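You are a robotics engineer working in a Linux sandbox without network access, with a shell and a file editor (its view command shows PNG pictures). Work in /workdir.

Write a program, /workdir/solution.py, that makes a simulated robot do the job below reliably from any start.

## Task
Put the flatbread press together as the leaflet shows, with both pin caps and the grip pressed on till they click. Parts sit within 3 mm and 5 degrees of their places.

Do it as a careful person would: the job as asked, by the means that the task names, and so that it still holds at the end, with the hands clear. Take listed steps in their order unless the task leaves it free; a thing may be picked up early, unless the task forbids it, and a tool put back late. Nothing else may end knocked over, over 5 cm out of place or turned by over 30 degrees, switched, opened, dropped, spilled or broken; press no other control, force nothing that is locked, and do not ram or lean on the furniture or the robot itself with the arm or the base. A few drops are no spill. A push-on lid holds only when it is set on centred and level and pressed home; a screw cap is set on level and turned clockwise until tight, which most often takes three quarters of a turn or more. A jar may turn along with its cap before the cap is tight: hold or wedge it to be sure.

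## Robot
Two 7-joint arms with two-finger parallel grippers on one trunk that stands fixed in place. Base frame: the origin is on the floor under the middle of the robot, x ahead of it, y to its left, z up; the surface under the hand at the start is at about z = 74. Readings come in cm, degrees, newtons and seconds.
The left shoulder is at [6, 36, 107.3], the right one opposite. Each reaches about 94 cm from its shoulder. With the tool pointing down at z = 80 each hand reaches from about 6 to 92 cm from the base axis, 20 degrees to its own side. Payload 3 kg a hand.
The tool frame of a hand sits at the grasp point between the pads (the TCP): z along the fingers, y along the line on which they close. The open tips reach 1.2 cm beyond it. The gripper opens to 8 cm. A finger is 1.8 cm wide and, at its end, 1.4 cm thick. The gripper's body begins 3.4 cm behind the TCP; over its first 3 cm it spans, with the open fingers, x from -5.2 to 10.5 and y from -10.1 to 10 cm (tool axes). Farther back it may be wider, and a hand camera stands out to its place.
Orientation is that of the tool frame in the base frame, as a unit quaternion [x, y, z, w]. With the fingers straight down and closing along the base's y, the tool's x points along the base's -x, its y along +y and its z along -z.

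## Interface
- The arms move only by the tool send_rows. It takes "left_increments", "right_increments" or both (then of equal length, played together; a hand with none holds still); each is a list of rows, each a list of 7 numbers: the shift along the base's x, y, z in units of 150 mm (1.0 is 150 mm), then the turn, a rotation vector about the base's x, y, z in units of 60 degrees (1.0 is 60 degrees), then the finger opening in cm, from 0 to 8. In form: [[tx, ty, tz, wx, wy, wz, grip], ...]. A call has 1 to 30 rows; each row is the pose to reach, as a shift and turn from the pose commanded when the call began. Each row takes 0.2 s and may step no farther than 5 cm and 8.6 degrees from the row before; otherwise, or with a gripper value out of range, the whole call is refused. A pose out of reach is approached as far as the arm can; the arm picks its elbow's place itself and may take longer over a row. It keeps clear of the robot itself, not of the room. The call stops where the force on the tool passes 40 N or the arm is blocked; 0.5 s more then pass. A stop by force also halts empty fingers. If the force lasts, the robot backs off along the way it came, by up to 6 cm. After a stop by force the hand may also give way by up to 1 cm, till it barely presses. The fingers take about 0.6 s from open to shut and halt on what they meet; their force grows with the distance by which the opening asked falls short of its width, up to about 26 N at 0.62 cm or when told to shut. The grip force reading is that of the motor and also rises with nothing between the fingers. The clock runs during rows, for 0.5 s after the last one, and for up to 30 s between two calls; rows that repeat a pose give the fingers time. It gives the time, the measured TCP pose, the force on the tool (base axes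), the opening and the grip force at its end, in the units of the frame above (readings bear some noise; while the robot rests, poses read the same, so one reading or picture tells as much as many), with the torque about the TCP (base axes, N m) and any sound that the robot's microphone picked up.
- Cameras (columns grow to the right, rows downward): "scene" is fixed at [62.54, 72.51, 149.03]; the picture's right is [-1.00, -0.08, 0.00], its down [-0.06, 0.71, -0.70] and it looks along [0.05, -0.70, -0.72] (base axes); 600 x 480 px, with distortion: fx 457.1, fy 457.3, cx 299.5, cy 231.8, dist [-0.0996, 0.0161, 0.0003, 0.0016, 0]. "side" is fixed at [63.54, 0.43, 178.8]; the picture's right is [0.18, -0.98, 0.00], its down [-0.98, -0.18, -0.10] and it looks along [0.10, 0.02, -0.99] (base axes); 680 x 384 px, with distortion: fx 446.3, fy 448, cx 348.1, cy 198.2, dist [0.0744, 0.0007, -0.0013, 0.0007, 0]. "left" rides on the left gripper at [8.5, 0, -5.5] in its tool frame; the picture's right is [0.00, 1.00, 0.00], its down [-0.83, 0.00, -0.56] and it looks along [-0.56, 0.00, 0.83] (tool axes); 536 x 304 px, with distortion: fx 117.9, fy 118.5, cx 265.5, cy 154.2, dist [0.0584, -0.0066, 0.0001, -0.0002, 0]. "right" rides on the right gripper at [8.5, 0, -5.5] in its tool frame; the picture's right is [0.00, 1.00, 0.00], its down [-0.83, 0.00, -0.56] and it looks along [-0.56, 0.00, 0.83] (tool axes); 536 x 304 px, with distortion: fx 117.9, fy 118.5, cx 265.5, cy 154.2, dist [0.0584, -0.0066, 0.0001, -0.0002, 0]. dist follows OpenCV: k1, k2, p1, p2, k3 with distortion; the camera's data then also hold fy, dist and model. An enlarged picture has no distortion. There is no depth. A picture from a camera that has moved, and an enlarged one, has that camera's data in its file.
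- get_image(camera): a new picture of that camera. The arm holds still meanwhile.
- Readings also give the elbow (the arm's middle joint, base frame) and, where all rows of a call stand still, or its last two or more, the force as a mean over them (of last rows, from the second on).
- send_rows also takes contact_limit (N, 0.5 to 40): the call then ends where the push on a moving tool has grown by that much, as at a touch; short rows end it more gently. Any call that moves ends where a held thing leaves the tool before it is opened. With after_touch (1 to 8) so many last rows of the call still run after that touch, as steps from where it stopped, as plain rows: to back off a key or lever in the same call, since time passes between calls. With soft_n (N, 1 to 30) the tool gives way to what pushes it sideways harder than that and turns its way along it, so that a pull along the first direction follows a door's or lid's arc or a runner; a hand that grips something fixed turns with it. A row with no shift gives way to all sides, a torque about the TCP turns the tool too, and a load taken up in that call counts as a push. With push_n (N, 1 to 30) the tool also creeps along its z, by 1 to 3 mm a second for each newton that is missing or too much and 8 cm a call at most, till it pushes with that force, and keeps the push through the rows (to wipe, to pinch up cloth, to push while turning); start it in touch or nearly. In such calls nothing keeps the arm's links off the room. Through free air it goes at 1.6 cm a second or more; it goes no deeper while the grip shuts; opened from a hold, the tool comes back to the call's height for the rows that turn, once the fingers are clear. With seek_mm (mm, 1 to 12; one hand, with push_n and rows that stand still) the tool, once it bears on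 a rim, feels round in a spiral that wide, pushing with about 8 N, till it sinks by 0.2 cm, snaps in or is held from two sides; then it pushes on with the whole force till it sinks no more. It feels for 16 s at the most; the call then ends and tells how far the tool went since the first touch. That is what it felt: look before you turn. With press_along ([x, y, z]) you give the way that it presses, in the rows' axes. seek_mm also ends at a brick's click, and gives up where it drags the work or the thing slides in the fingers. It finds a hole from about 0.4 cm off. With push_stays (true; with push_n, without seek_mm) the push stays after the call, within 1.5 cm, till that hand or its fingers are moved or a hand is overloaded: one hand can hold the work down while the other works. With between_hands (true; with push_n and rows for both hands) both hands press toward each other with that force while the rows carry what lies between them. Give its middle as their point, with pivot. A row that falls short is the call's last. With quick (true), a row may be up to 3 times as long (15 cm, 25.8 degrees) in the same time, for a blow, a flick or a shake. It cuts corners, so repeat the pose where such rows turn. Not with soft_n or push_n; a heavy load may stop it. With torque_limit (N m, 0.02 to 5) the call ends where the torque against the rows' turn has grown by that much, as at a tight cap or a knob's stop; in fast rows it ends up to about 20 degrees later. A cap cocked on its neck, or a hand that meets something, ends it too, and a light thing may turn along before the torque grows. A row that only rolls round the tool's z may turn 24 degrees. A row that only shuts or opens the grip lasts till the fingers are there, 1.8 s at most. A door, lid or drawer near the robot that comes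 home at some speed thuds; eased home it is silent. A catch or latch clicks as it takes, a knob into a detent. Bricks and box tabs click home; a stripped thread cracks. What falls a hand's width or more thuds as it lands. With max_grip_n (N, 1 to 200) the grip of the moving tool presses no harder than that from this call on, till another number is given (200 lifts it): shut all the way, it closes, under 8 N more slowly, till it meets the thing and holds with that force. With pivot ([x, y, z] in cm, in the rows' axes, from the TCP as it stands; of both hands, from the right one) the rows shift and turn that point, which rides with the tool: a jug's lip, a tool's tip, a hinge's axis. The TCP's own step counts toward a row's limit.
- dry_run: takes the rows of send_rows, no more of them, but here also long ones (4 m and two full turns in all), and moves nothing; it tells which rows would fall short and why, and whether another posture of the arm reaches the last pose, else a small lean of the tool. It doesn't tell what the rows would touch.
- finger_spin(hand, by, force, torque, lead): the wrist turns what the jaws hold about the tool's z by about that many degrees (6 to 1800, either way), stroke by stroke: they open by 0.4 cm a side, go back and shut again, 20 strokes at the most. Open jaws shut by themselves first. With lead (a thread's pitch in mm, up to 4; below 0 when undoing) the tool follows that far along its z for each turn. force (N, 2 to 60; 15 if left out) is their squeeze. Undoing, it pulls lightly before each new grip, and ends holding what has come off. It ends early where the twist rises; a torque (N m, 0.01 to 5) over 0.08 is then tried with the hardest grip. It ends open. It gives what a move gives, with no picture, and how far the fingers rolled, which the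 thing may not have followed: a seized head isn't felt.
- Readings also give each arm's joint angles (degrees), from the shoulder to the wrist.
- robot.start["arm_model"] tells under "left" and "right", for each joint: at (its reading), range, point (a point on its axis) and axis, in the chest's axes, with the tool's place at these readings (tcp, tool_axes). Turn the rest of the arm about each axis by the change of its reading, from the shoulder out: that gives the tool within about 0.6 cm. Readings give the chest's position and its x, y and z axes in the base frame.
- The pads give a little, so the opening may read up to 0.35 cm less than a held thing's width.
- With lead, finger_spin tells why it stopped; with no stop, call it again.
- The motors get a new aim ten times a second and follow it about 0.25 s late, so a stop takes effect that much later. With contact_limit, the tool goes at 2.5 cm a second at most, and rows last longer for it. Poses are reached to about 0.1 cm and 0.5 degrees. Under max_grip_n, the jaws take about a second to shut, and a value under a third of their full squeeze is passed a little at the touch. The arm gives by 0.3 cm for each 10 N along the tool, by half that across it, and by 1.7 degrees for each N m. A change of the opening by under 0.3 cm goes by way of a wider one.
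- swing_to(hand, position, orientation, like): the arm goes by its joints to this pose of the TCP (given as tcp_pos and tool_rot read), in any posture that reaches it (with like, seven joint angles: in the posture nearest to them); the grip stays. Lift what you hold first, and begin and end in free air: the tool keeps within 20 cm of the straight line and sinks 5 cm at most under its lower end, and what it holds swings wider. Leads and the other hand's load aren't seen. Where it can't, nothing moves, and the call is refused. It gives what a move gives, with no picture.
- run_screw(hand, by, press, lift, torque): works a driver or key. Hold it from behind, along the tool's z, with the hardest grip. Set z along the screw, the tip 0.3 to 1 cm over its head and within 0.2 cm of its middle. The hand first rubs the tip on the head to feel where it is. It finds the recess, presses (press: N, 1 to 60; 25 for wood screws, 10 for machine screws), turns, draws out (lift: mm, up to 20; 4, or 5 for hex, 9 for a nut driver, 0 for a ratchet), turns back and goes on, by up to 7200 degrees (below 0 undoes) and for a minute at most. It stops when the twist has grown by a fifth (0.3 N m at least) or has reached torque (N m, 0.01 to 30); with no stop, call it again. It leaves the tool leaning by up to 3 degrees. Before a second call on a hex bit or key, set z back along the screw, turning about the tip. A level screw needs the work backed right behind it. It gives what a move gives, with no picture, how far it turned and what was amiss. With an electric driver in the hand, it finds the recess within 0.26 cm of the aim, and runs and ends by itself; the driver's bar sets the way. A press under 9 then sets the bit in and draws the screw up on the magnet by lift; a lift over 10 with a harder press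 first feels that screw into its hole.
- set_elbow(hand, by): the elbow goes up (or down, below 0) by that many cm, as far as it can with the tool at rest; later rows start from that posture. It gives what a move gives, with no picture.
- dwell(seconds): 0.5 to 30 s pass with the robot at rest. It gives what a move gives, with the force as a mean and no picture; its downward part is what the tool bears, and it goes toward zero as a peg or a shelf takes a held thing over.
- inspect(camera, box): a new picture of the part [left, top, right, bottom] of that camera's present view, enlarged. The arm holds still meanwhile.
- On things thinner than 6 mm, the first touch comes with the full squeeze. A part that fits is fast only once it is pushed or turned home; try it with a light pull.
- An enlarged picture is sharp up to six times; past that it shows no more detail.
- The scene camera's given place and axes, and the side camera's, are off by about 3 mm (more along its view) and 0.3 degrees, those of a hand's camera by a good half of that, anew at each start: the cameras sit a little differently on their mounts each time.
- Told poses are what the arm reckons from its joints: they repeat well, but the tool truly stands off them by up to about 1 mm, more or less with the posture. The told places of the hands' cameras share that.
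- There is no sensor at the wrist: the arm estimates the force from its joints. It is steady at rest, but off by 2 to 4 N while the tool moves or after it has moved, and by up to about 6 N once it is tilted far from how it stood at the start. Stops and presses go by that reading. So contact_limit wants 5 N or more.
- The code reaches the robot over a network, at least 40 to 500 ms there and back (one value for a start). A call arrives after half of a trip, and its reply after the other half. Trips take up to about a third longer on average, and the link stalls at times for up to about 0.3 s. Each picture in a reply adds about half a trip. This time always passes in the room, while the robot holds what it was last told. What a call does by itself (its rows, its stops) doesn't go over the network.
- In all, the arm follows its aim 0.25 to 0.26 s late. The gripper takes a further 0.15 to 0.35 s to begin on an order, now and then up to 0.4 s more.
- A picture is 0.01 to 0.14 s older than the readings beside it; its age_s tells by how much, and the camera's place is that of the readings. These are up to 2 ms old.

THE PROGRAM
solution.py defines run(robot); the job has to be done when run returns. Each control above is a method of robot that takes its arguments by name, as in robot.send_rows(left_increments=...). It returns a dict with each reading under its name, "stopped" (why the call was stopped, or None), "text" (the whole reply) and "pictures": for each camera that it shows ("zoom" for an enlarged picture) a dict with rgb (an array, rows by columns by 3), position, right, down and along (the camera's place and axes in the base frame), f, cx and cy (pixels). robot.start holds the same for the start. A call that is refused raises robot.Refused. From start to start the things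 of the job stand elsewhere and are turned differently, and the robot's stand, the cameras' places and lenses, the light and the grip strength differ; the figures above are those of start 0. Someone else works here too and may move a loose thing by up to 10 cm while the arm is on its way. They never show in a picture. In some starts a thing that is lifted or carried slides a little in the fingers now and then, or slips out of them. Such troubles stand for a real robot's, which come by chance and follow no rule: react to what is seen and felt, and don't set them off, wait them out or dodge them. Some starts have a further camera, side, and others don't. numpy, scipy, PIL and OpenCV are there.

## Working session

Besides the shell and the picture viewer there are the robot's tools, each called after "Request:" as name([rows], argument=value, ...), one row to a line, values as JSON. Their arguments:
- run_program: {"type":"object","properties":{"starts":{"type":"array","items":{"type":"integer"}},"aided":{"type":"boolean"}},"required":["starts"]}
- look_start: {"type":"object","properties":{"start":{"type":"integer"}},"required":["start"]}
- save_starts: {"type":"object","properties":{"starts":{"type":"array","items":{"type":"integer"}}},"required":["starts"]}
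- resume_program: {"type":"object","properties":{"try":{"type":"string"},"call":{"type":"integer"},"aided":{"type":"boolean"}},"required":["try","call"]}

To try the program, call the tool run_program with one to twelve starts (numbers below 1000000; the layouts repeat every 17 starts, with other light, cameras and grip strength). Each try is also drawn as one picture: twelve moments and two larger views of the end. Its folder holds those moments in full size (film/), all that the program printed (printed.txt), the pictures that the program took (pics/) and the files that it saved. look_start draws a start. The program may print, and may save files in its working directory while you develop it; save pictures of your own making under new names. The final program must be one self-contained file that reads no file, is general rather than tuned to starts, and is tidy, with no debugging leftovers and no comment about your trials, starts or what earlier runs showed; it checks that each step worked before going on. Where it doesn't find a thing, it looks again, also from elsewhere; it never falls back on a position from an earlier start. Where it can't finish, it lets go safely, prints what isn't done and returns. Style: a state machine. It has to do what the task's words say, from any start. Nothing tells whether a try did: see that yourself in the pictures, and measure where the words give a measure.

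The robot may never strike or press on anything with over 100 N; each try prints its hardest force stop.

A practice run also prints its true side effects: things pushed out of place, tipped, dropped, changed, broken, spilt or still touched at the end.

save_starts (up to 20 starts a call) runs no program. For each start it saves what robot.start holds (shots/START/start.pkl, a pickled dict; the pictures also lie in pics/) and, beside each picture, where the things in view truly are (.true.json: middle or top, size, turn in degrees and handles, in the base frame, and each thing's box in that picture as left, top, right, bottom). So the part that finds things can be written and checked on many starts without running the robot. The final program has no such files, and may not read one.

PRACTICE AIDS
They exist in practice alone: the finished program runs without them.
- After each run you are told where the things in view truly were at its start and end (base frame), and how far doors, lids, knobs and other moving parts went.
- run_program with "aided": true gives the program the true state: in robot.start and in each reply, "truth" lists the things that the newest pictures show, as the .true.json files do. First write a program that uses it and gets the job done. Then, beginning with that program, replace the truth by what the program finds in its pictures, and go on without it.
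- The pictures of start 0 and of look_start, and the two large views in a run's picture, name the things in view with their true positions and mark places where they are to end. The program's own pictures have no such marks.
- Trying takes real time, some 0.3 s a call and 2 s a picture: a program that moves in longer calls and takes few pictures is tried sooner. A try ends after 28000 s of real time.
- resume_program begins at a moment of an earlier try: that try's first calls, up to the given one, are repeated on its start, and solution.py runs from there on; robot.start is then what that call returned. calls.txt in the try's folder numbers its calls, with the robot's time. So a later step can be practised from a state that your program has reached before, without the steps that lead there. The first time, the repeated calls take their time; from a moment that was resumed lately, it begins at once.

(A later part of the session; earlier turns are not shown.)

```bash
cd /workdir && wc -l src/*.py dev/*.py && ls runs
```

```text
    11 src/_head.py
   162 src/a_geom.py
   111 src/b_models.py
   283 src/c_vision.py
   119 src/d_arm.py
   138 src/e_plan.py
   492 src/f_job.py
    43 dev/base.py
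     7 dev/build.py
    71 dev/bundle.py
    15 dev/colstat.py
    86 dev/debug.py
   256 dev/exp2.py
    69 dev/exp3.py
    17 dev/fing.py
    23 dev/fing2.py
    19 dev/layouts.py
    14 dev/load.py
    32 dev/mech.py
    15 dev/mont.py
    17 dev/ortho.py
     5 dev/ortho2.py
     5 dev/pk.py
    15 dev/summ.py
    22 dev/t_find.py
    31 dev/t_plan.py
    13 dev/truthpose.py
    16 dev/wire.py
  2107 total
002_start0
003_start2
004_start10
005_start5
006_start5
007_start5
008_start17
008_start18
008_start19
008_start20
008_start21
008_start22
008_start23
008_start24
008_start25
009_start26
009_start27
009_start28
009_start29
009_start30
009_start31
009_start32
009_start33
010_start5
011_start5
012_start7
```

```bash
cd /workdir && cat src/_head.py src/a_geom.py src/b_models.py
```

```text
"""Assembles the flatbread press: plate, pin, cap, lever, pin, cap, grip."""

import collections
import dataclasses
import functools
import itertools
import math

import cv2
import numpy as np
from scipy.spatial.transform import Rotation
# ---------------------------------------------------------------- geometry

X, Y, Z = np.eye(3)


def frame(origin=(0, 0, 0), axes=None):
    pose = np.eye(4)
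    pose[:3, 3] = origin
    if axes is not None:
        pose[:3, :3] = axes
    return pose


def shift(x=0.0, y=0.0, z=0.0):
    return frame((x, y, z))


def turn(axis, degrees):
    return frame(axes=cv2.Rodrigues(np.asarray(axis, float) * math.radians(degrees))[0])


def inverse(pose):
    return frame(-pose[:3, :3].T @ pose[:3, 3], pose[:3, :3].T)


def apply(pose, points):
    return np.asarray(points, float) @ pose[:3, :3].T + pose[:3, 3]


def unit(vector):
    return vector / np.maximum(np.linalg.norm(vector, axis=-1, keepdims=True), 1e-12)


def along(origin, direction):
    """The pose at origin whose x is the direction and whose y is level."""
    x = unit(np.asarray(direction, float))
    y = unit(np.cross(Z, x)) if abs(x[2]) < 0.999 else Y
    return frame(origin, np.column_stack([x, y, np.cross(x, y)]))


def heading(pose):
    return math.degrees(math.atan2(pose[1, 0], pose[0, 0]))


def difference(start, end):
    """The shift and the rotation vector (degrees, base axes) from one pose to another."""
    rotation = Rotation.from_matrix(end[:3, :3] @ start[:3, :3].T)
    return end[:3, 3] - start[:3, 3], rotation.as_rotvec(degrees=True)


def apart(start, end):
    """Distance and angle between two poses."""
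    offset, rotation = difference(start, end)
    return np.linalg.norm(offset), np.linalg.norm(rotation)


def nudged(pose, offset, rotation=(0, 0, 0)):
    """The pose shifted, and turned about its own origin, in base axes."""
    return frame(pose[:3, 3] + offset, turn(rotation, 1)[:3, :3] @ pose[:3, :3])


class Solid:
    """A box, or a cylinder along its own x, with slightly rounded edges."""

    def __init__(self, pose, half, is_round, colour, bevel):
        self.pose, self.half = pose, np.asarray(half, float)
        self.is_round, self.colour, self.bevel = is_round, colour, bevel

    def at(self, pose):
        return Solid(pose @ self.pose, self.half, self.is_round, self.colour, self.bevel)

    def outline(self, eye, spacing):
        """Points of the silhouette as seen from the eye, and their outward normals."""
        half = np.maximum(self.half - self.bevel, 1e-3)
        eye = apply(inverse(self.pose), eye)
        edges = self._round_edges if self.is_round else self._box_edges
        points, tangents = (np.concatenate(a) for a in zip(*edges(eye, half, spacing)))
        normals = unit(np.cross(tangents, points - eye))
        normals *= np.sign(np.sum(normals * points, axis=1))[:, None]
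        return apply(self.pose, points + self.bevel * normals), normals @ self.pose[:3, :3].T

    @staticmethod
    def _line(middle, axis, half_length, spacing):
        count = int(2 * half_length / spacing + 0.5)
        steps = ((np.arange(count) + 0.5) / max(count, 1) * 2 - 1) * half_length
        return middle + np.outer(steps, axis), np.tile(axis, (count, 1))

    def _box_edges(self, eye, half, spacing):
        yield np.zeros((0, 3)), np.zeros((0, 3))
        for i, a, b in itertools.product(range(3), (-1, 1), (-1, 1)):
            j, k = (i + 1) % 3, (i + 2) % 3
            if (a * eye[j] > half[j]) != (b * eye[k] > half[k]):
                middle = np.zeros(3)
                middle[j], middle[k] = a * half[j], b * half[k]
                yield self._line(middle, np.eye(3)[i], half[i], spacing)

    def _round_edges(self, eye, half, spacing):
        length, radius = half[:2]
        angles = np.linspace(0, 2 * np.pi, int(2 * np.pi * self.half[1] / spacing) + 4)[:-1]
        radial = np.outer(np.cos(angles), Y) + np.outer(np.sin(angles), Z)
        for end in (-1, 1):
            rim = radial[(radial @ eye > radius) != (end * eye[0] > length)]
            yield rim * radius + end * length * X, np.cross(X, rim)
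        away = math.hypot(eye[1], eye[2])
        for side in (-1, 1) if away > radius else ():
            angle = math.atan2(eye[2], eye[1]) + side * math.acos(radius / away)
            middle = radius * (math.cos(angle) * Y + math.sin(angle) * Z)
            yield self._line(middle, X, length, spacing)

    def skin(self, spacing):
        """Points spread over the surface."""
        counts = np.ceil(2 * self.half / spacing).astype(int) + (2 if self.is_round else 1)
        grid = np.stack(np.meshgrid(*(np.linspace(-1, 1, n) for n in counts)), -1).reshape(-1, 3)
        grid = grid[np.abs(grid).max(axis=1) > 0.999]
        if self.is_round:
            grid[:, 1:] = unit(grid[:, 1:]) * np.abs(grid[:, 1:]).max(axis=1, keepdims=True)
        return apply(self.pose, grid * self.half)

    def distance(self, points):
        """Signed distance of the points from the surface."""
        local = np.abs((points - self.pose[:3, 3]) @ self.pose[:3, :3])
        if self.is_round:
            local = np.stack([local[..., 0], np.hypot(local[..., 1], local[..., 2])], -1)
        over = local - self.half[:local.shape[-1]]
        return np.linalg.norm(np.maximum(over, 0), axis=-1) + np.minimum(over.max(axis=-1), 0)

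    def hit(self, eye, rays):
        """How far along each unit ray it is met; infinite for a miss."""
        eye = apply(inverse(self.pose), eye)
        rays = rays @ self.pose[:3, :3] + 1e-12
        slabs = 1 if self.is_round else 3
        middle = -eye[:slabs] / rays[:, :slabs]
        reach = self.half[:slabs] / np.abs(rays[:, :slabs])
        near, far = (middle - reach).max(axis=1), (middle + reach).min(axis=1)
        if self.is_round:
            square = np.sum(rays[:, 1:] ** 2, axis=1)
            middle = -(rays[:, 1:] @ eye[1:]) / square
            reach = middle ** 2 - (eye[1:] @ eye[1:] - self.half[1] ** 2) / square
            reach = np.sign(reach) * np.sqrt(np.abs(reach))
            near, far = np.maximum(near, middle - reach), np.minimum(far, middle + reach)
        return np.where((near < far) & (near > 0), near, np.inf)


def block(xs, ys, zs, colour="", bevel=0.08):
    spans = np.array([xs, ys, zs], float)
    return Solid(frame(spans.mean(axis=1)), np.ptp(spans, axis=1) / 2, False, colour, bevel)


def rod(start, end, radius, colour="", bevel=0.06):
    start, end = np.array(start, float), np.array(end, float)
    half = (np.linalg.norm(end - start) / 2, radius, radius)
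    return Solid(along((start + end) / 2, end - start), half, True, colour, bevel)


def placed(solids, pose):
    return [solid.at(pose) for solid in solids]


def ray_depths(solids, eye, points):
    """For each solid, how far from the eye it is met on the way toward each point."""
    rays = unit(points - eye)
    return np.array([solid.hit(eye, rays) for solid in solids])
# ---------------------------------------------------------------- the things and the hand

TABLE = 74.0
FAR_FORK, NEAR_FORK = shift(10.4, 0, 3.6), shift(-10.4, 0, 6.6)
DOWN = turn(Y, 180)


@dataclasses.dataclass(eq=False)
class Kind:
    """What a thing looks like and how it is handled. A push-on part goes on along its x."""

    name: str
    solids: list
    height: float                # of its origin over the table, as it may lie about
    key: tuple = (0, 0, 0)       # a point on the first solid, by which it is sought
    girth: float = 0.4           # how far that solid's colour reaches round the key
    width: float = 0.0           # the opening that the fingers read when they hold it
    holds: tuple = ()            # the points by which it may be taken
    depths: tuple = (0.0,)       # how far beyond the TCP such a point may lie
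    sides: tuple = (-1, 1)       # toward which of its ends the camera may be as it is fitted
    stroke: float = 0.0          # how far it slides on; nothing for a hinged part
    seam: float = 0.0            # where the dark line near a sleeve's closed end is


def fork(pose):
    x, z = pose[0, 3], pose[2, 3]
    return [block((x - 1.1, x + 1.1), (-2.55, 2.55), (1.8, z - 0.6), "red"),
            *(rod((x, s * 1.35, z), (x, s * 2.55, z), 1.1, "red") for s in (-1, 1))]


def cradle(x, y, half_x, half_y, top):
    return block((x - half_x, x + half_x), (y - half_y, y + half_y), (0.8, top))


BASE = Kind("base", [
    rod((0, 0, 1.8), (0, 0, 2), 7.9, "grey", 0.03), rod((0, 0, 0.9), (0, 0, 1.8), 8, "red"),
    block((-12, 12), (-2.5, 2.5), (0.9, 1.8), "red", 0.12), *fork(FAR_FORK), *fork(NEAR_FORK),
], height=0, key=(0, 0, 2), girth=6)
BOARD = Kind("parts board", [
    block((-12.75, 12.75), (-10.5, 10.5), (0, 0.8), "wood"),
    *(cradle(x, 7.5, 0.5, 1.6, 2.9) for x in (-7, 5)),
    *(cradle(x, -2.5, 0.4, 1.2, 2.4) for x in (4.8, 10.2)),
    *(cradle(x, y, 0.6, 0.4, 2.9) for x in (-9.25, -1.75) for y in (-6.3, -1.5)),
], height=0, key=(2, 2, 0.8), girth=0)
REST = Kind("cap rest", [
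    block((-2.2, 2.2), (-6.5, 6.5), (0, 0.8), "wood"),
    *(cradle(0, y, 1.2, 0.75, 1.95) for y in (-3.5, 3.5)),
], height=0, key=(0, 0, 0.8), girth=0.8)
LEAFLET = Kind("leaflet", [
    block((0, 0.3), (-21, 21), (0.3, 32), "grey").at(turn(Y, 32)),
], height=0, key=(0.6, 0, 1), girth=0)
PLATE = Kind("plate", [
    rod((0, 0, 0), (0, 0, 0.6), 7.97, "grey", 0.1), rod((10.4, -1.28, 1.6), (10.4, 1.28, 1.6), 1.1, "grey"),
    block((5.5, 9.8), (-1.28, 1.28), (1.2, 2.3), "grey"), block((-6.6, 3.35), (-0.7, 0.7), (0.5, 4), "grey"),
], height=0, key=(0, 0, 0.6), girth=6, width=1.39, holds=((0.6, 0, 2.7),), sides=(1,))
LEVER = Kind("lever", [
    block((0.6, 16.55), (-0.77, 0.77), (-0.6, 0.6), "red", 0.12), rod((0, -1.3, 0), (0, 1.3, 0), 1.1, "red"),
    rod((16.55, 0, 0), (20.6, 0, 0), 0.5, "steel"), rod((20.6, 0, 0), (21, 0, 0), 0.3, "steel", 0.15),
], height=2.4, key=(8.5, 0, 0), width=1.58, holds=((8, 0, 0),), depths=(0.7,), sides=(-1,))
PIN = Kind("pin", [
    rod((-0.87, 0, 0), (0.87, 0, 0), 1, "black", 0.1), rod((0.87, 0, 0), (7, 0, 0), 0.39, "steel"),
    rod((7, 0, 0), (7.4, 0, 0), 0.2, "steel", 0.1),
], height=2.4, width=1.86, holds=((0, 0, 0),), depths=(0.2, 0.5, 0.8), stroke=6.5)
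CAP = Kind("cap", [
    rod((-1, 0, 0), (1, 0, 0), 0.99, "yellow"),
], height=2.2, width=1.88, holds=((-0.2, 0, 0),), depths=(0.3, 0.8), sides=(-1,), stroke=1.5, seam=-0.5)
GRIP = Kind("grip", [
    rod((-3.6, 0, 0), (3.6, 0, 0), 1.19, "black", 0.1),
], height=2.4, width=2.3, holds=((0, 0, 0), (0.8, 0, 0)), depths=(0.2, 0.6), stroke=4.5, seam=-1.15)

Step = collections.namedtuple("Step", "name kind home")
PIN_HOME, CAP_HOME = turn(Z, 90) @ shift(-3.45), turn(Z, -90) @ shift(-3.6)
GRIP_HOME = shift(20.15) @ turn(Z, 180)
STEPS = (
    Step("plate", PLATE, shift(z=2)),
    Step("plate's pin", PIN, FAR_FORK @ PIN_HOME),
    Step("plate's pin cap", CAP, FAR_FORK @ CAP_HOME),
    Step("lever", LEVER, NEAR_FORK),
    Step("lever's pin", PIN, NEAR_FORK @ PIN_HOME),
    Step("lever's pin cap", CAP, NEAR_FORK @ CAP_HOME),
    Step("grip", GRIP, NEAR_FORK @ GRIP_HOME),
)


@dataclasses.dataclass(eq=False)
class Thing:
    kind: Kind
    pose: np.ndarray


def solids_of(things):
    return [solid.at(thing.pose) for thing in things for solid in thing.kind.solids]


@functools.lru_cache(maxsize=None)
def hand_solids(opening):
    """The two fingers, each in two pieces, and then the rest of a hand, in its tool frame."""
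    half = opening / 2
    tips = [block((-0.9, 0.9), (s * half, s * (half + 1.4)), (-0.6, 1.12), "black") for s in (-1, 1)]
    shanks = [block((-0.9, 0.9), (-0.55, 0.55), (-3.2, 0)).at(shift(0, s * (half + 1.2), -0.4) @ turn(X, s * 20))
              for s in (-1, 1)]
    return [*tips, *shanks,
            block((-2, 2), (-10.1, 10.1), (-6.5, -3.4)), block((-2.8, 2.8), (-10.1, 10.1), (-11, -6.5)),
            block((-5.2, -2), (-1.5, 1.5), (-8, -4.4)), rod((9, 0, -6.8), (3, 0, -9.2), 0.9),
            block((-1.2, 1.2), (-1.2, 1.2), (-1.2, 1.2)).at(shift(9.25, 0, -6.5) @ turn(Y, -34)),
            rod((0, 0, -10.6), (0, 0, -26), 4.6)]


PAD_FACES = [block((0.85, 0.9), (s * 4.25, s * 4.92), (-0.5, 0.97), "black", 0.01) for s in (-1, 1)]
PAD_BODIES = [block((-0.9, 0.85), (s * 3.9, s * 4.8), (-0.9, 0.85), "black") for s in (-1, 1)]
MOUNT = shift(8.5, 0, -5.49) @ turn(Y, -34.216) @ turn(Z, 90)
```

```bash
cd /workdir && cat src/c_vision.py
```

```text
# ---------------------------------------------------------------- pictures

def shades(rgb):
    """Redness, yellowness and log brightness of white-balanced pixels."""
    r, g, b = np.moveaxis(rgb, -1, 0)
    return np.array([(r - g) / (r + g + 20), (g - b) / (g + b + 20), np.log((r + g + b) / 3 + 10)])


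def ramp(value, zero, one):
    return np.clip((value - zero) / (one - zero), 0, 1)


def off_table(shade):
    """How unlike the teal table top a shade is."""
    return ramp(shade[0], -0.07, -0.025)


def colour_likeness(colour, shade):
    red, yellow, light = shade
    if colour == "red":
        return ramp(red - yellow, 0.04, 0.14)
    if colour == "yellow":
        return ramp(yellow, 0.22, 0.38)
    if colour == "black":
        return ramp(np.hypot(red, yellow), 0.2, 0.1) * ramp(light, 5.25, 4.85)
    return ramp(np.hypot(red, yellow), 0.36, 0.24)


def edge_likeness(colour, inside, outside):
    """How much a step between two shades looks like the border of a thing of that colour."""
    red, yellow, light = inside - outside
    if colour == "red":
        step = ramp(red, 0.04, 0.18)
    elif colour == "yellow":
        step = ramp(yellow, 0.05, 0.18)
    elif colour == "wood":
        step = ramp(red + yellow, 0.02, 0.12)
    elif colour == "black":
        step = np.maximum(ramp(np.hypot(red, yellow), 0.03, 0.12), ramp(-light, 0.1, 0.5))
    else:
        step = np.maximum(ramp(np.hypot(red, yellow), 0.02, 0.09), 0.8 * ramp(np.abs(light), 0.04, 0.3))
    return step * colour_likeness(colour, inside)


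class Picture:
    """A white-balanced picture, its camera, and what is known to stand in its way."""

    def __init__(self, data, pose=None, gains=(1, 1, 1), screens=()):
        self.rgb = cv2.GaussianBlur(data["rgb"] * np.float32(gains), (0, 0), 0.7)
        self.pose = self.told_pose(data) if pose is None else pose
        self.focal = np.array([data["f"], data.get("fy", data["f"])])
        self.centre = np.array([data["cx"], data["cy"]])
        self.lens = data.get("dist", (0, 0))
        self.size = np.array(self.rgb.shape[1::-1])
        self.screens = list(screens)
        self.shades = shades(self.rgb)

    @property
    def eye(self):
        return self.pose[:3, 3]

    @staticmethod
    def told_pose(data):
        axes = np.column_stack([data["right"], data["down"], data["along"]])
        return frame(data["position"], Rotation.from_matrix(axes).as_matrix())

    def project(self, points):
        local = (np.asarray(points, float) - self.eye) @ self.pose[:3, :3]
        flat = local[..., :2] / np.maximum(local[..., 2:], 1e-3)
        square = np.minimum(np.sum(flat ** 2, axis=-1, keepdims=True), 6.0)
        return flat * (1 + self.lens[0] * square + self.lens[1] * square ** 2) * self.focal + self.centre

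    def contains(self, pixels, margin=3):
        return np.all((pixels > margin) & (pixels < self.size - 1 - margin), axis=-1)

    def shows(self, points, others=()):
        """Which of the points lie in the picture with nothing known in front of them."""
        shown = self.contains(self.project(points))
        for screen in (*self.screens, *others):
            shown &= screen.hit(self.eye, unit(points - self.eye)) > np.linalg.norm(points - self.eye, axis=1)
        return shown

    def shade_at(self, points):
        pixels = np.clip(self.project(points) + 0.5, 0, self.size - 1).astype(int)
        return self.shades[:, pixels[..., 1], pixels[..., 0]]

    def sample(self, pixels):
        flat = np.float32(pixels).reshape(len(pixels), -1, 2)
        rgb = cv2.remap(self.rgb, flat, None, cv2.INTER_LINEAR, borderMode=cv2.BORDER_REPLICATE)
        return rgb.reshape(*pixels.shape[:-1], 3)


def silhouette(solids, others, eye, spacing, margin):
    """The outline of the solids where it is neither hidden nor set against its own colour.

    Gives points, outward normals and colours. The margin is an angle as seen from the eye.
    """
    outlines = [solid.outline(eye, spacing) for solid in solids if solid.colour]
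    everything = sorted(solids, key=lambda solid: not solid.colour) + list(others)
    palette = np.array([solid.colour for solid in everything])
    points, normals = (np.concatenate(a) for a in zip(*outlines))
    owner = np.repeat(np.arange(len(outlines)), [len(outline[0]) for outline in outlines])
    depth = np.linalg.norm(points - eye, axis=1)
    front = ray_depths(everything, eye, points)
    front[owner, np.arange(len(owner))] = np.inf
    beside = ray_depths(everything, eye, points + (margin * depth + 0.06)[:, None] * normals)
    blends_in = np.isfinite(beside.min(axis=0)) & (palette[beside.argmin(axis=0)] == palette[owner])
    keep = (front.min(axis=0) > depth - 0.02) & (beside.min(axis=0) > depth - 0.3) & ~blends_in
    return points[keep], normals[keep], palette[owner[keep]]


class Contour:
    """The outline of some solids in a picture, and the edges found across it."""

    def __init__(self, picture, solids, others, reach, spacing):
        points, normals, colours = silhouette(solids, [*others, *picture.screens], picture.eye,
                                              spacing, 2.5 / picture.focal[0])
        keep = picture.contains(picture.project(points), 5)
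        self.points, self.normals = points[keep], normals[keep]
        self.pixels = picture.project(self.points)
        self.scale = np.zeros(0)
        self.offsets = self.weights = np.zeros((0, 1))
        if keep.any():
            self._search(picture, colours[keep], reach)

    def _search(self, picture, colours, reach):
        tangents = unit(np.cross(self.normals, self.points - picture.eye))
        tangents = unit(picture.project(self.points + 0.01 * tangents) - self.pixels)
        across = tangents[:, ::-1] * (1, -1)
        moved = picture.project(self.points + 0.01 * self.normals) - self.pixels
        scale = np.sum(moved * across, axis=1) / 0.01
        across, self.scale = across * np.sign(scale)[:, None], np.abs(scale)
        span = int(np.clip(reach * np.median(self.scale), 4, 80))
        steps = np.arange(-span - 3, span + 4)
        lines = self.pixels[:, None] + steps[:, None] * across[:, None]
        rgb = np.mean([picture.sample(lines + k * tangents[:, None]) for k in (-1.5, 0, 1.5)], axis=0)
        slope = np.linalg.norm(rgb[:, 3:-1] - rgb[:, 1:-3], axis=2)
        before, here, after = slope[:, :-2], slope[:, 1:-1], slope[:, 2:]
        peaks = (here > before) & (here >= after) & (here > 5)
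        fine = 0.5 * (after - before) / np.maximum(2 * here - before - after, 1e-6)
        self.offsets = (steps[3:-3] + np.clip(fine, -0.5, 0.5)) / self.scale[:, None]
        inside, outside = (rgb[:, :-6] + rgb[:, 1:-5]) / 2, (rgb[:, 6:] + rgb[:, 5:-1]) / 2
        sharp = ramp(here / (np.linalg.norm(outside - inside, axis=2) + 1), 0.2, 0.45)
        self.weights = peaks * sharp
        for colour in set(colours):
            rows = colours == colour
            self.weights[rows] *= edge_likeness(colour, shades(inside[rows]), shades(outside[rows]))

    def match(self, expected, width):
        """For each point, the offset of the edge near the expected one, and the trust in it."""
        width = np.maximum(width, 1.0 / self.scale)[:, None]
        near = self.weights * np.exp(-0.5 * ((self.offsets - expected[:, None]) / width) ** 2)
        sharp = near ** 2
        return np.sum(sharp * self.offsets, axis=1) / (sharp.sum(axis=1) + 1e-9), near.max(axis=1)


Fit = collections.namedtuple("Fit", "pose quality seen")


def fit_pose(pictures, solids, guess, spread, others=(), reach=0.8, spacing=0.25):
    """Moves the solids from the guessed pose till their outline lies on the pictures' edges.

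    spread tells how far the guess may be off: cm along, then degrees about, its own axes.
    The quality is the share of the outline that found an edge; seen is its length in view.
    """
    spread = np.maximum(np.r_[spread[:3], np.radians(spread[3:])], 1e-5)
    to_own = np.kron(np.eye(2), guess[:3, :3].T)
    stiffness = to_own.T @ np.diag(spread ** -2.0) @ to_own
    pose, total, trust = guess, np.zeros(6), np.zeros(0)
    for width in np.geomspace(reach / 2, 0.03, 5):
        contours = [Contour(p, placed(solids, pose), others, 2.5 * width, spacing) for p in pictures]
        slopes = [np.hstack([c.normals, np.cross(c.points - pose[:3, 3], c.normals)]) for c in contours]
        stacked = np.vstack(slopes)
        if len(stacked) < 6:
            return Fit(guess, 0.0, 0.0)
        noise = 1.0 / np.concatenate([c.scale for c in contours]) + width
        step = np.zeros(6)
        for _ in range(5):
            matches = [c.match(s @ step, width) for c, s in zip(contours, slopes)]
            offsets, trust = (np.concatenate(a) for a in zip(*matches))
            weighted = stacked.T * trust / noise ** 2
            step = np.linalg.solve(weighted @ stacked + stiffness, weighted @ offsets - stiffness @ total)
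        total += step
        pose = nudged(pose, step[:3], np.degrees(step[3:]))
    return Fit(pose, float(np.mean(ramp(trust, 0.02, 0.3))), len(trust) * spacing)


def table_grid(step, z):
    xs, ys = np.arange(50, 108, step), np.arange(-52, 62, step)
    return np.stack(np.meshgrid(xs, ys, [z]), axis=-1).reshape(-1, 3)


def likely_poses(picture, kind, posture, count, known=()):
    """Slides the thing's outline from above over the table; gives the poses that suit best."""
    solids, key = placed(kind.solids, posture), apply(posture, kind.key)
    size = solids[0].half.max()
    step = np.clip(size / 12, 0.3, 1.0)
    points, normals, colours = silhouette(solids, (), key + 300 * Z, 0.5 + size / 8, 0.0005)
    seeds = table_grid(step, TABLE + kind.height + key[2])
    seeds = seeds[picture.contains(picture.project(seeds))]
    for offset in kind.girth * np.array([0 * X, X, Y, -X, -Y]):
        shade = picture.shade_at(seeds + offset)
        seeds = seeds[colour_likeness(solids[0].colour, shade) * off_table(shade) > 0.3]
    seeds = seeds[picture.shows(seeds)]
    for solid in known:
        if solid.colour == solids[0].colour:
            seeds = seeds[np.isinf(solid.hit(picture.eye, unit(seeds - picture.eye)))]
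    if not len(seeds):
        return []
    yaws = np.arange(0, 360, np.clip(25 / np.abs(points - key).max(), 3, 15))
    scores = np.zeros((len(yaws), len(seeds)))
    for score, yaw in zip(scores, yaws):
        for colour in set(colours):
            own = colours == colour
            inner, outer = (seeds[:, None] + apply(turn(Z, yaw), points[own] - key + side * normals[own])
                            for side in (-0.9 * step, 0.2 + step))
            inside = picture.shade_at(inner)
            score += np.sum(edge_likeness(colour, inside, picture.shade_at(outer)) * off_table(inside), axis=1)
    poses = []
    while len(poses) < count and scores.max() > 0.25 * len(points):
        i, j = np.unravel_index(scores.argmax(), scores.shape)
        poses.append(frame(seeds[j]) @ turn(Z, yaws[i]) @ frame(-key) @ posture)
        alike = np.abs((yaws - yaws[i] + 180) % 360 - 180) < 40
        scores[np.ix_(alike, np.linalg.norm(seeds - seeds[j], axis=1) < 1 + size)] = 0
    return poses


def coloured_share(picture, kind, pose, others):
    """How much of a thing in that pose has the colour that it should have in the picture."""
    shares = []
    for solid in placed(kind.solids[:2], pose):
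        points = apply(solid.pose, np.array(list(itertools.product((-0.45, 0, 0.45), repeat=3))) * solid.half)
        shade = picture.shade_at(points[picture.shows(points, others)])
        if solid.colour and shade.size:
            bright = ramp(shade[2], 4.2, 4.8) if solid.colour == "steel" else 1
            shares.append(np.mean(colour_likeness(solid.colour, shade) * off_table(shade) * bright))
    return min(shares, default=0.0)


def mouth_evidence(pictures, kind, pose):
    """How dark a sleeve's bore and seam look where they would be with its mouth toward its x."""
    length, radius = kind.solids[0].half[:2]
    ring = np.array([(0, math.cos(a), math.sin(a)) for a in np.radians(range(0, 360, 10))])
    evidence = 0.0
    for picture in pictures:
        def light(x, circle):
            points = apply(pose, x * X + circle)
            points = points[picture.shows(points)]
            return np.mean(picture.shade_at(points)[2]) if len(points) else np.nan

        toward = unit(apply(inverse(pose), picture.eye) - length * X)
        if toward[0] > 0.25:
            evidence += np.nan_to_num(light(length, 0.75 * radius * ring) - light(length, 0.2 * ring))
        band = radius * ring[ring @ toward > 0.3]
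        profile = np.array([light(kind.seam + x, band) for x in np.arange(-0.32, 0.33, 0.04)])
        evidence += np.nan_to_num(np.minimum(profile[:-6], profile[6:]) - profile[3:-3]).max()
    return evidence


def fit_lying(pictures, kind, guess, others):
    """Fits a thing that lies about near the guess; the quality also counts its colour."""
    spread = (1, 1, 0, 0, 0, 10)
    if kind.holds:
        spread = (1, 1, 1, 0, 6, 10) if kind.stroke else (1, 1, 1, 3 * (kind is PLATE), 3, 10)
    spacing = 0.15 + kind.solids[0].half.max() / 30
    fit = fit_pose(pictures, kind.solids, guess, spread, others, 1.2, spacing)
    again = fit_pose(pictures, kind.solids, fit.pose, spread, others, 0.5, spacing)
    share = max(coloured_share(picture, kind, again.pose, others) for picture in pictures)
    return again._replace(quality=again.quality * ramp(share, 0.1, 0.5) * ramp(again.seen / spacing, 8, 25))


def seek(pictures, kind, others, known):
    """The best fit of a thing of that kind anywhere in the pictures, apart from the known solids."""
    postures = [frame()] + [shift(z=z) for z in (-1.2, 2) if kind.holds and kind.height + z > 0]
    if kind is CAP:
        postures += [posture @ turn(Y, -90) for posture in postures]
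    best = Fit(None, 0.0, 0.0)
    for posture, picture in itertools.product(postures, pictures):
        if best.quality < 0.88:
            guesses = likely_poses(picture, kind, posture, 6, known)
            fits = (fit_lying(pictures, kind, guess, others) for guess in guesses)
            best = max([best, *fits], key=lambda fit: fit.quality)
    return best
```

```bash
cd /workdir && cat src/d_arm.py src/e_plan.py
```

```text
# ---------------------------------------------------------------- the arms

class Trouble(Exception):
    """Something did not go as it should."""


def upright(x, y, z, spin=0.0):
    return shift(x, y, z) @ turn(Z, spin) @ DOWN


def raised(pose, height):
    return shift(z=height) @ pose


class Arm:
    """One arm with its hand and camera. The aim is the pose that it was last told to take."""

    def __init__(self, robot, side):
        self.robot, self.side = robot, side
        self.sign = 1 if side == "left" else -1
        self.park = upright(57, 43 * self.sign, 88)
        self.mount, self.gains = MOUNT, (1, 1, 1)
        self.load, self.sounds, self.bias = None, [], np.zeros(3)
        reading = robot.dwell(seconds=0.5)
        self.shoulder = np.array(reading["chest position"]) + (6, 36 * self.sign, 0)
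        self.read(reading)
        self.opening = min(self.gap, 8.0)
        self.wide = Picture(robot.get_image(camera=side)["pictures"][side])
        self.aim = self.wide.pose @ inverse(MOUNT)
        self.bias, self.pose = self.aim[:3, 3] - self.pose[:3, 3], self.aim

    def read(self, reply):
        axes = Rotation.from_quat(reply[f"{self.side}_tool_rot"]).as_matrix()
        self.pose = frame(reply[f"{self.side}_tcp_pos"] + self.bias, axes)
        self.force = np.array(reply[f"{self.side}_contact_force"])
        self.gap = reply[f"{self.side}_finger_gap"]
        self.sounds += [line for line in reply["text"].splitlines() if line.startswith("heard")]

    def solids(self, pose=None):
        return placed(hand_solids(round(self.gap, 1)), self.pose if pose is None else pose)

    def _lean_and_spin(self, pose):
        """The tool's lean from upright as a rotation vector, its spin, and the wrist's share of that."""
        lean = unit(np.cross(-Z, pose[:3, 2])) * math.degrees(math.acos(np.clip(-pose[2, 2], -1, 1)))
        out = pose[:3, 3] - self.shoulder
        middle = math.degrees(math.atan2(out[1], out[0])) - 45 * self.sign
        twist = (heading(turn(lean, -1) @ pose @ DOWN) - middle + 180) % 360 - 180
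        return lean, middle + twist, twist

    def strain(self, pose):
        """How awkward a pose is for the arm; infinite if it is out of reach."""
        lean, _, twist = self._lean_and_spin(pose)
        wrist = (pose[:3, 3] - self.shoulder) @ pose[:3, :3] - 20.7 * Z
        spare = 71.9 - math.hypot(wrist[2], math.hypot(*wrist[:2]) - 8.8)
        if spare < 0.3 or abs(twist) > 152 or lean @ lean > 56 ** 2:
            return math.inf
        return lean @ lean / 30 ** 2 + 1 / spare

    def between(self, start, end, step):
        """Poses from one to the other, by the way round that the wrist can go."""
        ends = [np.r_[pose[:3, 3], np.hstack(self._lean_and_spin(pose)[:2])] for pose in (start, end)]
        change = ends[1] - ends[0]
        count = math.ceil(max(np.linalg.norm(change[:3]) / step, np.linalg.norm(change[3:]) / 7, 0.1))
        return [frame(v[:3]) @ turn(v[3:6], 1) @ turn(Z, v[6]) @ DOWN
                for v in np.linspace(*ends, count + 1)[1:]]

    def rows(self, poses):
        changes = (difference(self.aim, pose) for pose in poses)
        return [[*map(float, offset / 15), *map(float, rotation / 60), float(self.opening)]
                for offset, rotation in changes]

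    def follow(self, poses, **options):
        """Plays the poses; tells whether the last was reached without a stop."""
        reply = self.robot.send_rows(**{f"{self.side}_increments": self.rows(poses)}, **options)
        self.read(reply)
        arrived = not reply["stopped"] and "out of reach" not in reply["text"]
        self.aim = poses[-1] if arrived else self.pose
        if self.load and self.gap < self.load.kind.width - 0.5:
            raise Trouble(f"the {self.load.kind.name} slipped out of the fingers")
        return arrived

    def move(self, goal, step=3.5, touch=None):
        """Goes straight to the goal. With a touch force, tells whether it got there untouched."""
        poses = self.between(self.aim, goal, min(step, 2.5) if self.load else step)
        options = {"contact_limit": touch} if touch else {}
        arrived = all(self.follow(poses[i:i + 24], **options) for i in range(0, len(poses), 24))
        if not arrived and not touch:
            raise Trouble(f"the {self.side} arm was stopped on its way")
        return arrived

    def set_fingers(self, opening):
        self.opening, self.load = opening, None
        self.follow([self.aim])

    def look(self, points, screens=()):
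        """An enlarged picture of the part of the view that holds the points."""
        self.wide.pose = self.pose @ self.mount
        pixels = self.wide.project(points)
        low, high = (np.clip(p, 0, self.wide.size - 1) for p in (pixels.min(axis=0), pixels.max(axis=0)))
        half = np.maximum((high - low) / 2, self.wide.size / 12)
        middle = np.clip((low + high) / 2, half, self.wide.size - 1 - half)
        box = [int(v) for v in (*(middle - half), *(middle + half))]
        data = self.robot.inspect(camera=self.side, box=box)["pictures"]["zoom"]
        self.aim = self.pose = Picture.told_pose(data) @ inverse(MOUNT)
        return Picture(data, self.pose @ self.mount, self.gains, [*self.solids()[:5], *screens])

    def calibrate(self):
        """Finds how the camera sits, and its colour cast, from the open fingers."""
        picture = self.look(apply(self.pose, [(2, -6, 2), (2, 6, 2), (0, -6, -1), (0, 6, -1)]))
        picture.pose, picture.screens = MOUNT, []
        fit = fit_pose([picture], placed(PAD_FACES, inverse(MOUNT)), MOUNT, (0.2, 0.2, 0.3, 0, 0, 0.2),
                       PAD_BODIES, reach=0.6, spacing=0.06)
        if fit.quality < 0.7:
            return False
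        picture.pose = self.mount = MOUNT @ inverse(fit.pose) @ MOUNT
        strips = [(0.9, y, z) for y in (-5.2, 5.2) for z in np.linspace(-0.2, 0.7, 8)]
        white = np.median(picture.sample(picture.project(strips)), axis=0)
        self.gains = np.clip(white.mean() / white, 0.88, 1.14)
        return True
# ---------------------------------------------------------------- planning

Way = collections.namedtuple("Way", "cost poses")
Plan = collections.namedtuple("Plan", "cost arm tool grasp")
NO_WAY = Way(math.inf, ())
ROLLS = (0, -4, 4, -8, 8, -12, 12, -16, 16, -20, 20)
LEANS = (0, -10, 10, -20, 20, -30, 30, -38, 38, -45, 45)
FINGER_ROOM = 1.4


def skin_of(solids, spacing):
    return np.vstack([solid.skin(spacing) for solid in solids])


@functools.lru_cache(maxsize=None)
def hand_skin(width):
    """Points on the fingers, both shut on that width and just opened, and on the rest of the hand."""
    fingers = hand_solids(width)[:4] + (hand_solids(width + FINGER_ROOM)[:4] if width else [])
    return skin_of(fingers, 0.6), skin_of(hand_solids(width)[4:], 1.3)


def clearance(points, obstacles, enough=3.0):
    """The least distance of the points from the table and the obstacles."""
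    middle = points.mean(axis=0)
    radius = np.linalg.norm(points - middle, axis=1).max() + enough
    near = (solid.distance(points).min() for solid in obstacles if solid.distance(middle) < radius)
    return min(enough, points[:, 2].min() - TABLE, *near)


def crowding(pose, width, obstacles):
    """How cramped the hand is in that pose; infinite if it would touch something."""
    fingers, body = (apply(pose, points) for points in hand_skin(width))
    if clearance(fingers, obstacles, 0.1) < 0.03:
        return math.inf
    room = clearance(body, obstacles, 1.5)
    return 1 / room - 1 / 1.5 if room > 0.25 else math.inf


def easiest(arm, ways, width=0.0, obstacles=None):
    """The way with the least strain and, if obstacles are given, the least crowding."""
    strained = (Way(way.cost + max(map(arm.strain, way.poses)), way.poses) for way in ways)
    best = NO_WAY
    for cost, poses in sorted(strained, key=lambda way: way.cost):
        for pose in poses:
            if cost < best.cost and obstacles is not None:
                cost += crowding(pose, width, obstacles) / len(poses)
        if cost < best.cost:
            best = Way(cost, poses)
    return best


def grasps(kind):
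    """The poses of the tool in a part's frame in which it can hold the part, each with a cost."""
    leans = LEANS if kind.stroke else LEANS[:3]
    for hold, depth, lean, spin in itertools.product(kind.holds, kind.depths, leans, (0, 180)):
        yield depth, shift(*hold) @ turn(Y, lean) @ turn(Z, spin) @ DOWN @ shift(z=-depth)


def taking_ways(part, grasp):
    rolls = range(0, 360, 20) if abs(part.pose[2, 0]) > 0.7 else ROLLS if part.kind.stroke else (0,)
    return [Way(0.0, [part.pose @ turn(X, roll) @ grasp]) for roll in rolls]


def fitting_ways(kind, grasp, home):
    """The ways to fit a part so held: each goes from just before its place to the end of its travel."""
    if np.sign(grasp[0, 0]) not in kind.sides:
        return []
    if not kind.stroke:
        return [Way(0.0, [raised(home @ grasp, 2.8), home @ grasp])]
    rests = (0.7, 1.5, 2.3, 3.0) if kind is PIN else (0.0,)
    return [Way(rest, [home @ turn(X, roll) @ shift(-back) @ grasp for back in (kind.stroke + 0.6, rest)])
            for roll in ROLLS for rest in rests]


def plan_taking(arms, part, obstacles, uses, shunned=()):
    """The best arm and grasp to take the part such that one of uses(grasp) can follow."""
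    options = []
    for arm, (cost, grasp) in itertools.product(arms, grasps(part.kind)):
        taking = [way._replace(cost=sum(np.all(np.less(apart(way.poses[0], bad), (1, 6))) for bad in shunned))
                  for way in taking_ways(part, grasp)]
        bound = cost + easiest(arm, taking).cost
        if bound < math.inf:
            using = uses(grasp)
            options.append((bound + easiest(arm, using).cost, cost, arm, grasp, taking, using))
    best = Plan(math.inf, None, None, None)
    for bound, cost, arm, grasp, taking, using in sorted(options, key=lambda option: option[0]):
        if bound >= best.cost:
            break
        way = easiest(arm, taking, part.kind.width, obstacles)
        if cost + way.cost < best.cost:
            cost += way.cost + easiest(arm, using, part.kind.width, obstacles).cost
            if cost < best.cost:
                best = Plan(cost, arm, way.poses[0], grasp)
    return best if best.arm else None


def free_spots(kind, home, obstacles, near):
    """Bare places on the table where a part can lie turned as it is to be fitted, the best first."""
    skin = apply(turn(Z, heading(home)), skin_of(kind.solids, 1.0))
    spots = table_grid(2.5, TABLE - skin[:, 2].min())
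    spots = spots[spots[:, 0] + skin[:, 0].min() > 54]
    distances = np.linalg.norm((spots + skin.mean(axis=0) - near)[:, :2], axis=1)
    scored = []
    for i in np.argsort(distances)[:150]:
        room = min(solid.distance(skin + spots[i]).min() for solid in obstacles)
        if room > 1.5:
            scored.append((distances[i] + 30 / room, frame(spots[i]) @ turn(Z, heading(home))))
    return [pose for _, pose in sorted(scored, key=lambda entry: entry[0])[:24:3]]


def laying_ways(kind, grasp, spots):
    """The ways to lay a part down. A cap may be let go askew, to tip onto its side."""
    tips = (0, -25, 25) if kind is CAP else (0,)
    return [Way(rank / 4 + abs(tip) / 15, [raised(spot, abs(tip) / 70) @ turn(Y, tip) @ grasp])
            for rank, spot in enumerate(spots) for tip in tips]


def bracing_ways(pin_home):
    """The ways to bear on the head of a pin with shut fingers: from where it may jut out till it is home."""
    tips = skin_of(hand_solids(0.0)[:2], 0.2)
    for slew, roll, lean, spin in itertools.product((0, -30, -55), (0, -10, 10), (-25, -35, -45), (0, 180)):
        tool = turn(Z, slew) @ turn(X, roll) @ turn(Y, lean) @ turn(Z, spin) @ DOWN
        points = apply(tool, tips)
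        foremost = points[:, 0].max()
        _, y, z = points[points[:, 0] > foremost - 0.2].mean(axis=0)
        yield Way(abs(slew) / 30, [pin_home @ shift(-0.9 - foremost - back, -y, -z) @ tool for back in (3.8, 0.3)])


def transit_height(arm, goal, obstacles):
    """The lowest height at which hand and load pass clear over to the goal."""
    points = skin_of(hand_solids(round(arm.gap, 1)) + solids_of([arm.load] if arm.load else []), 1.5)
    rooms = {}
    for height in np.arange(min(arm.aim[2, 3], goal[2, 3]), 110, 2.0):
        ends = (raised(pose, max(height - pose[2, 3], 0)) for pose in (arm.aim, goal))
        rooms[height] = min(clearance(apply(pose, points), obstacles, 1.5) for pose in arm.between(*ends, 2.0))
        if rooms[height] >= 1.2:
            break
    return max(rooms, key=rooms.get)
```

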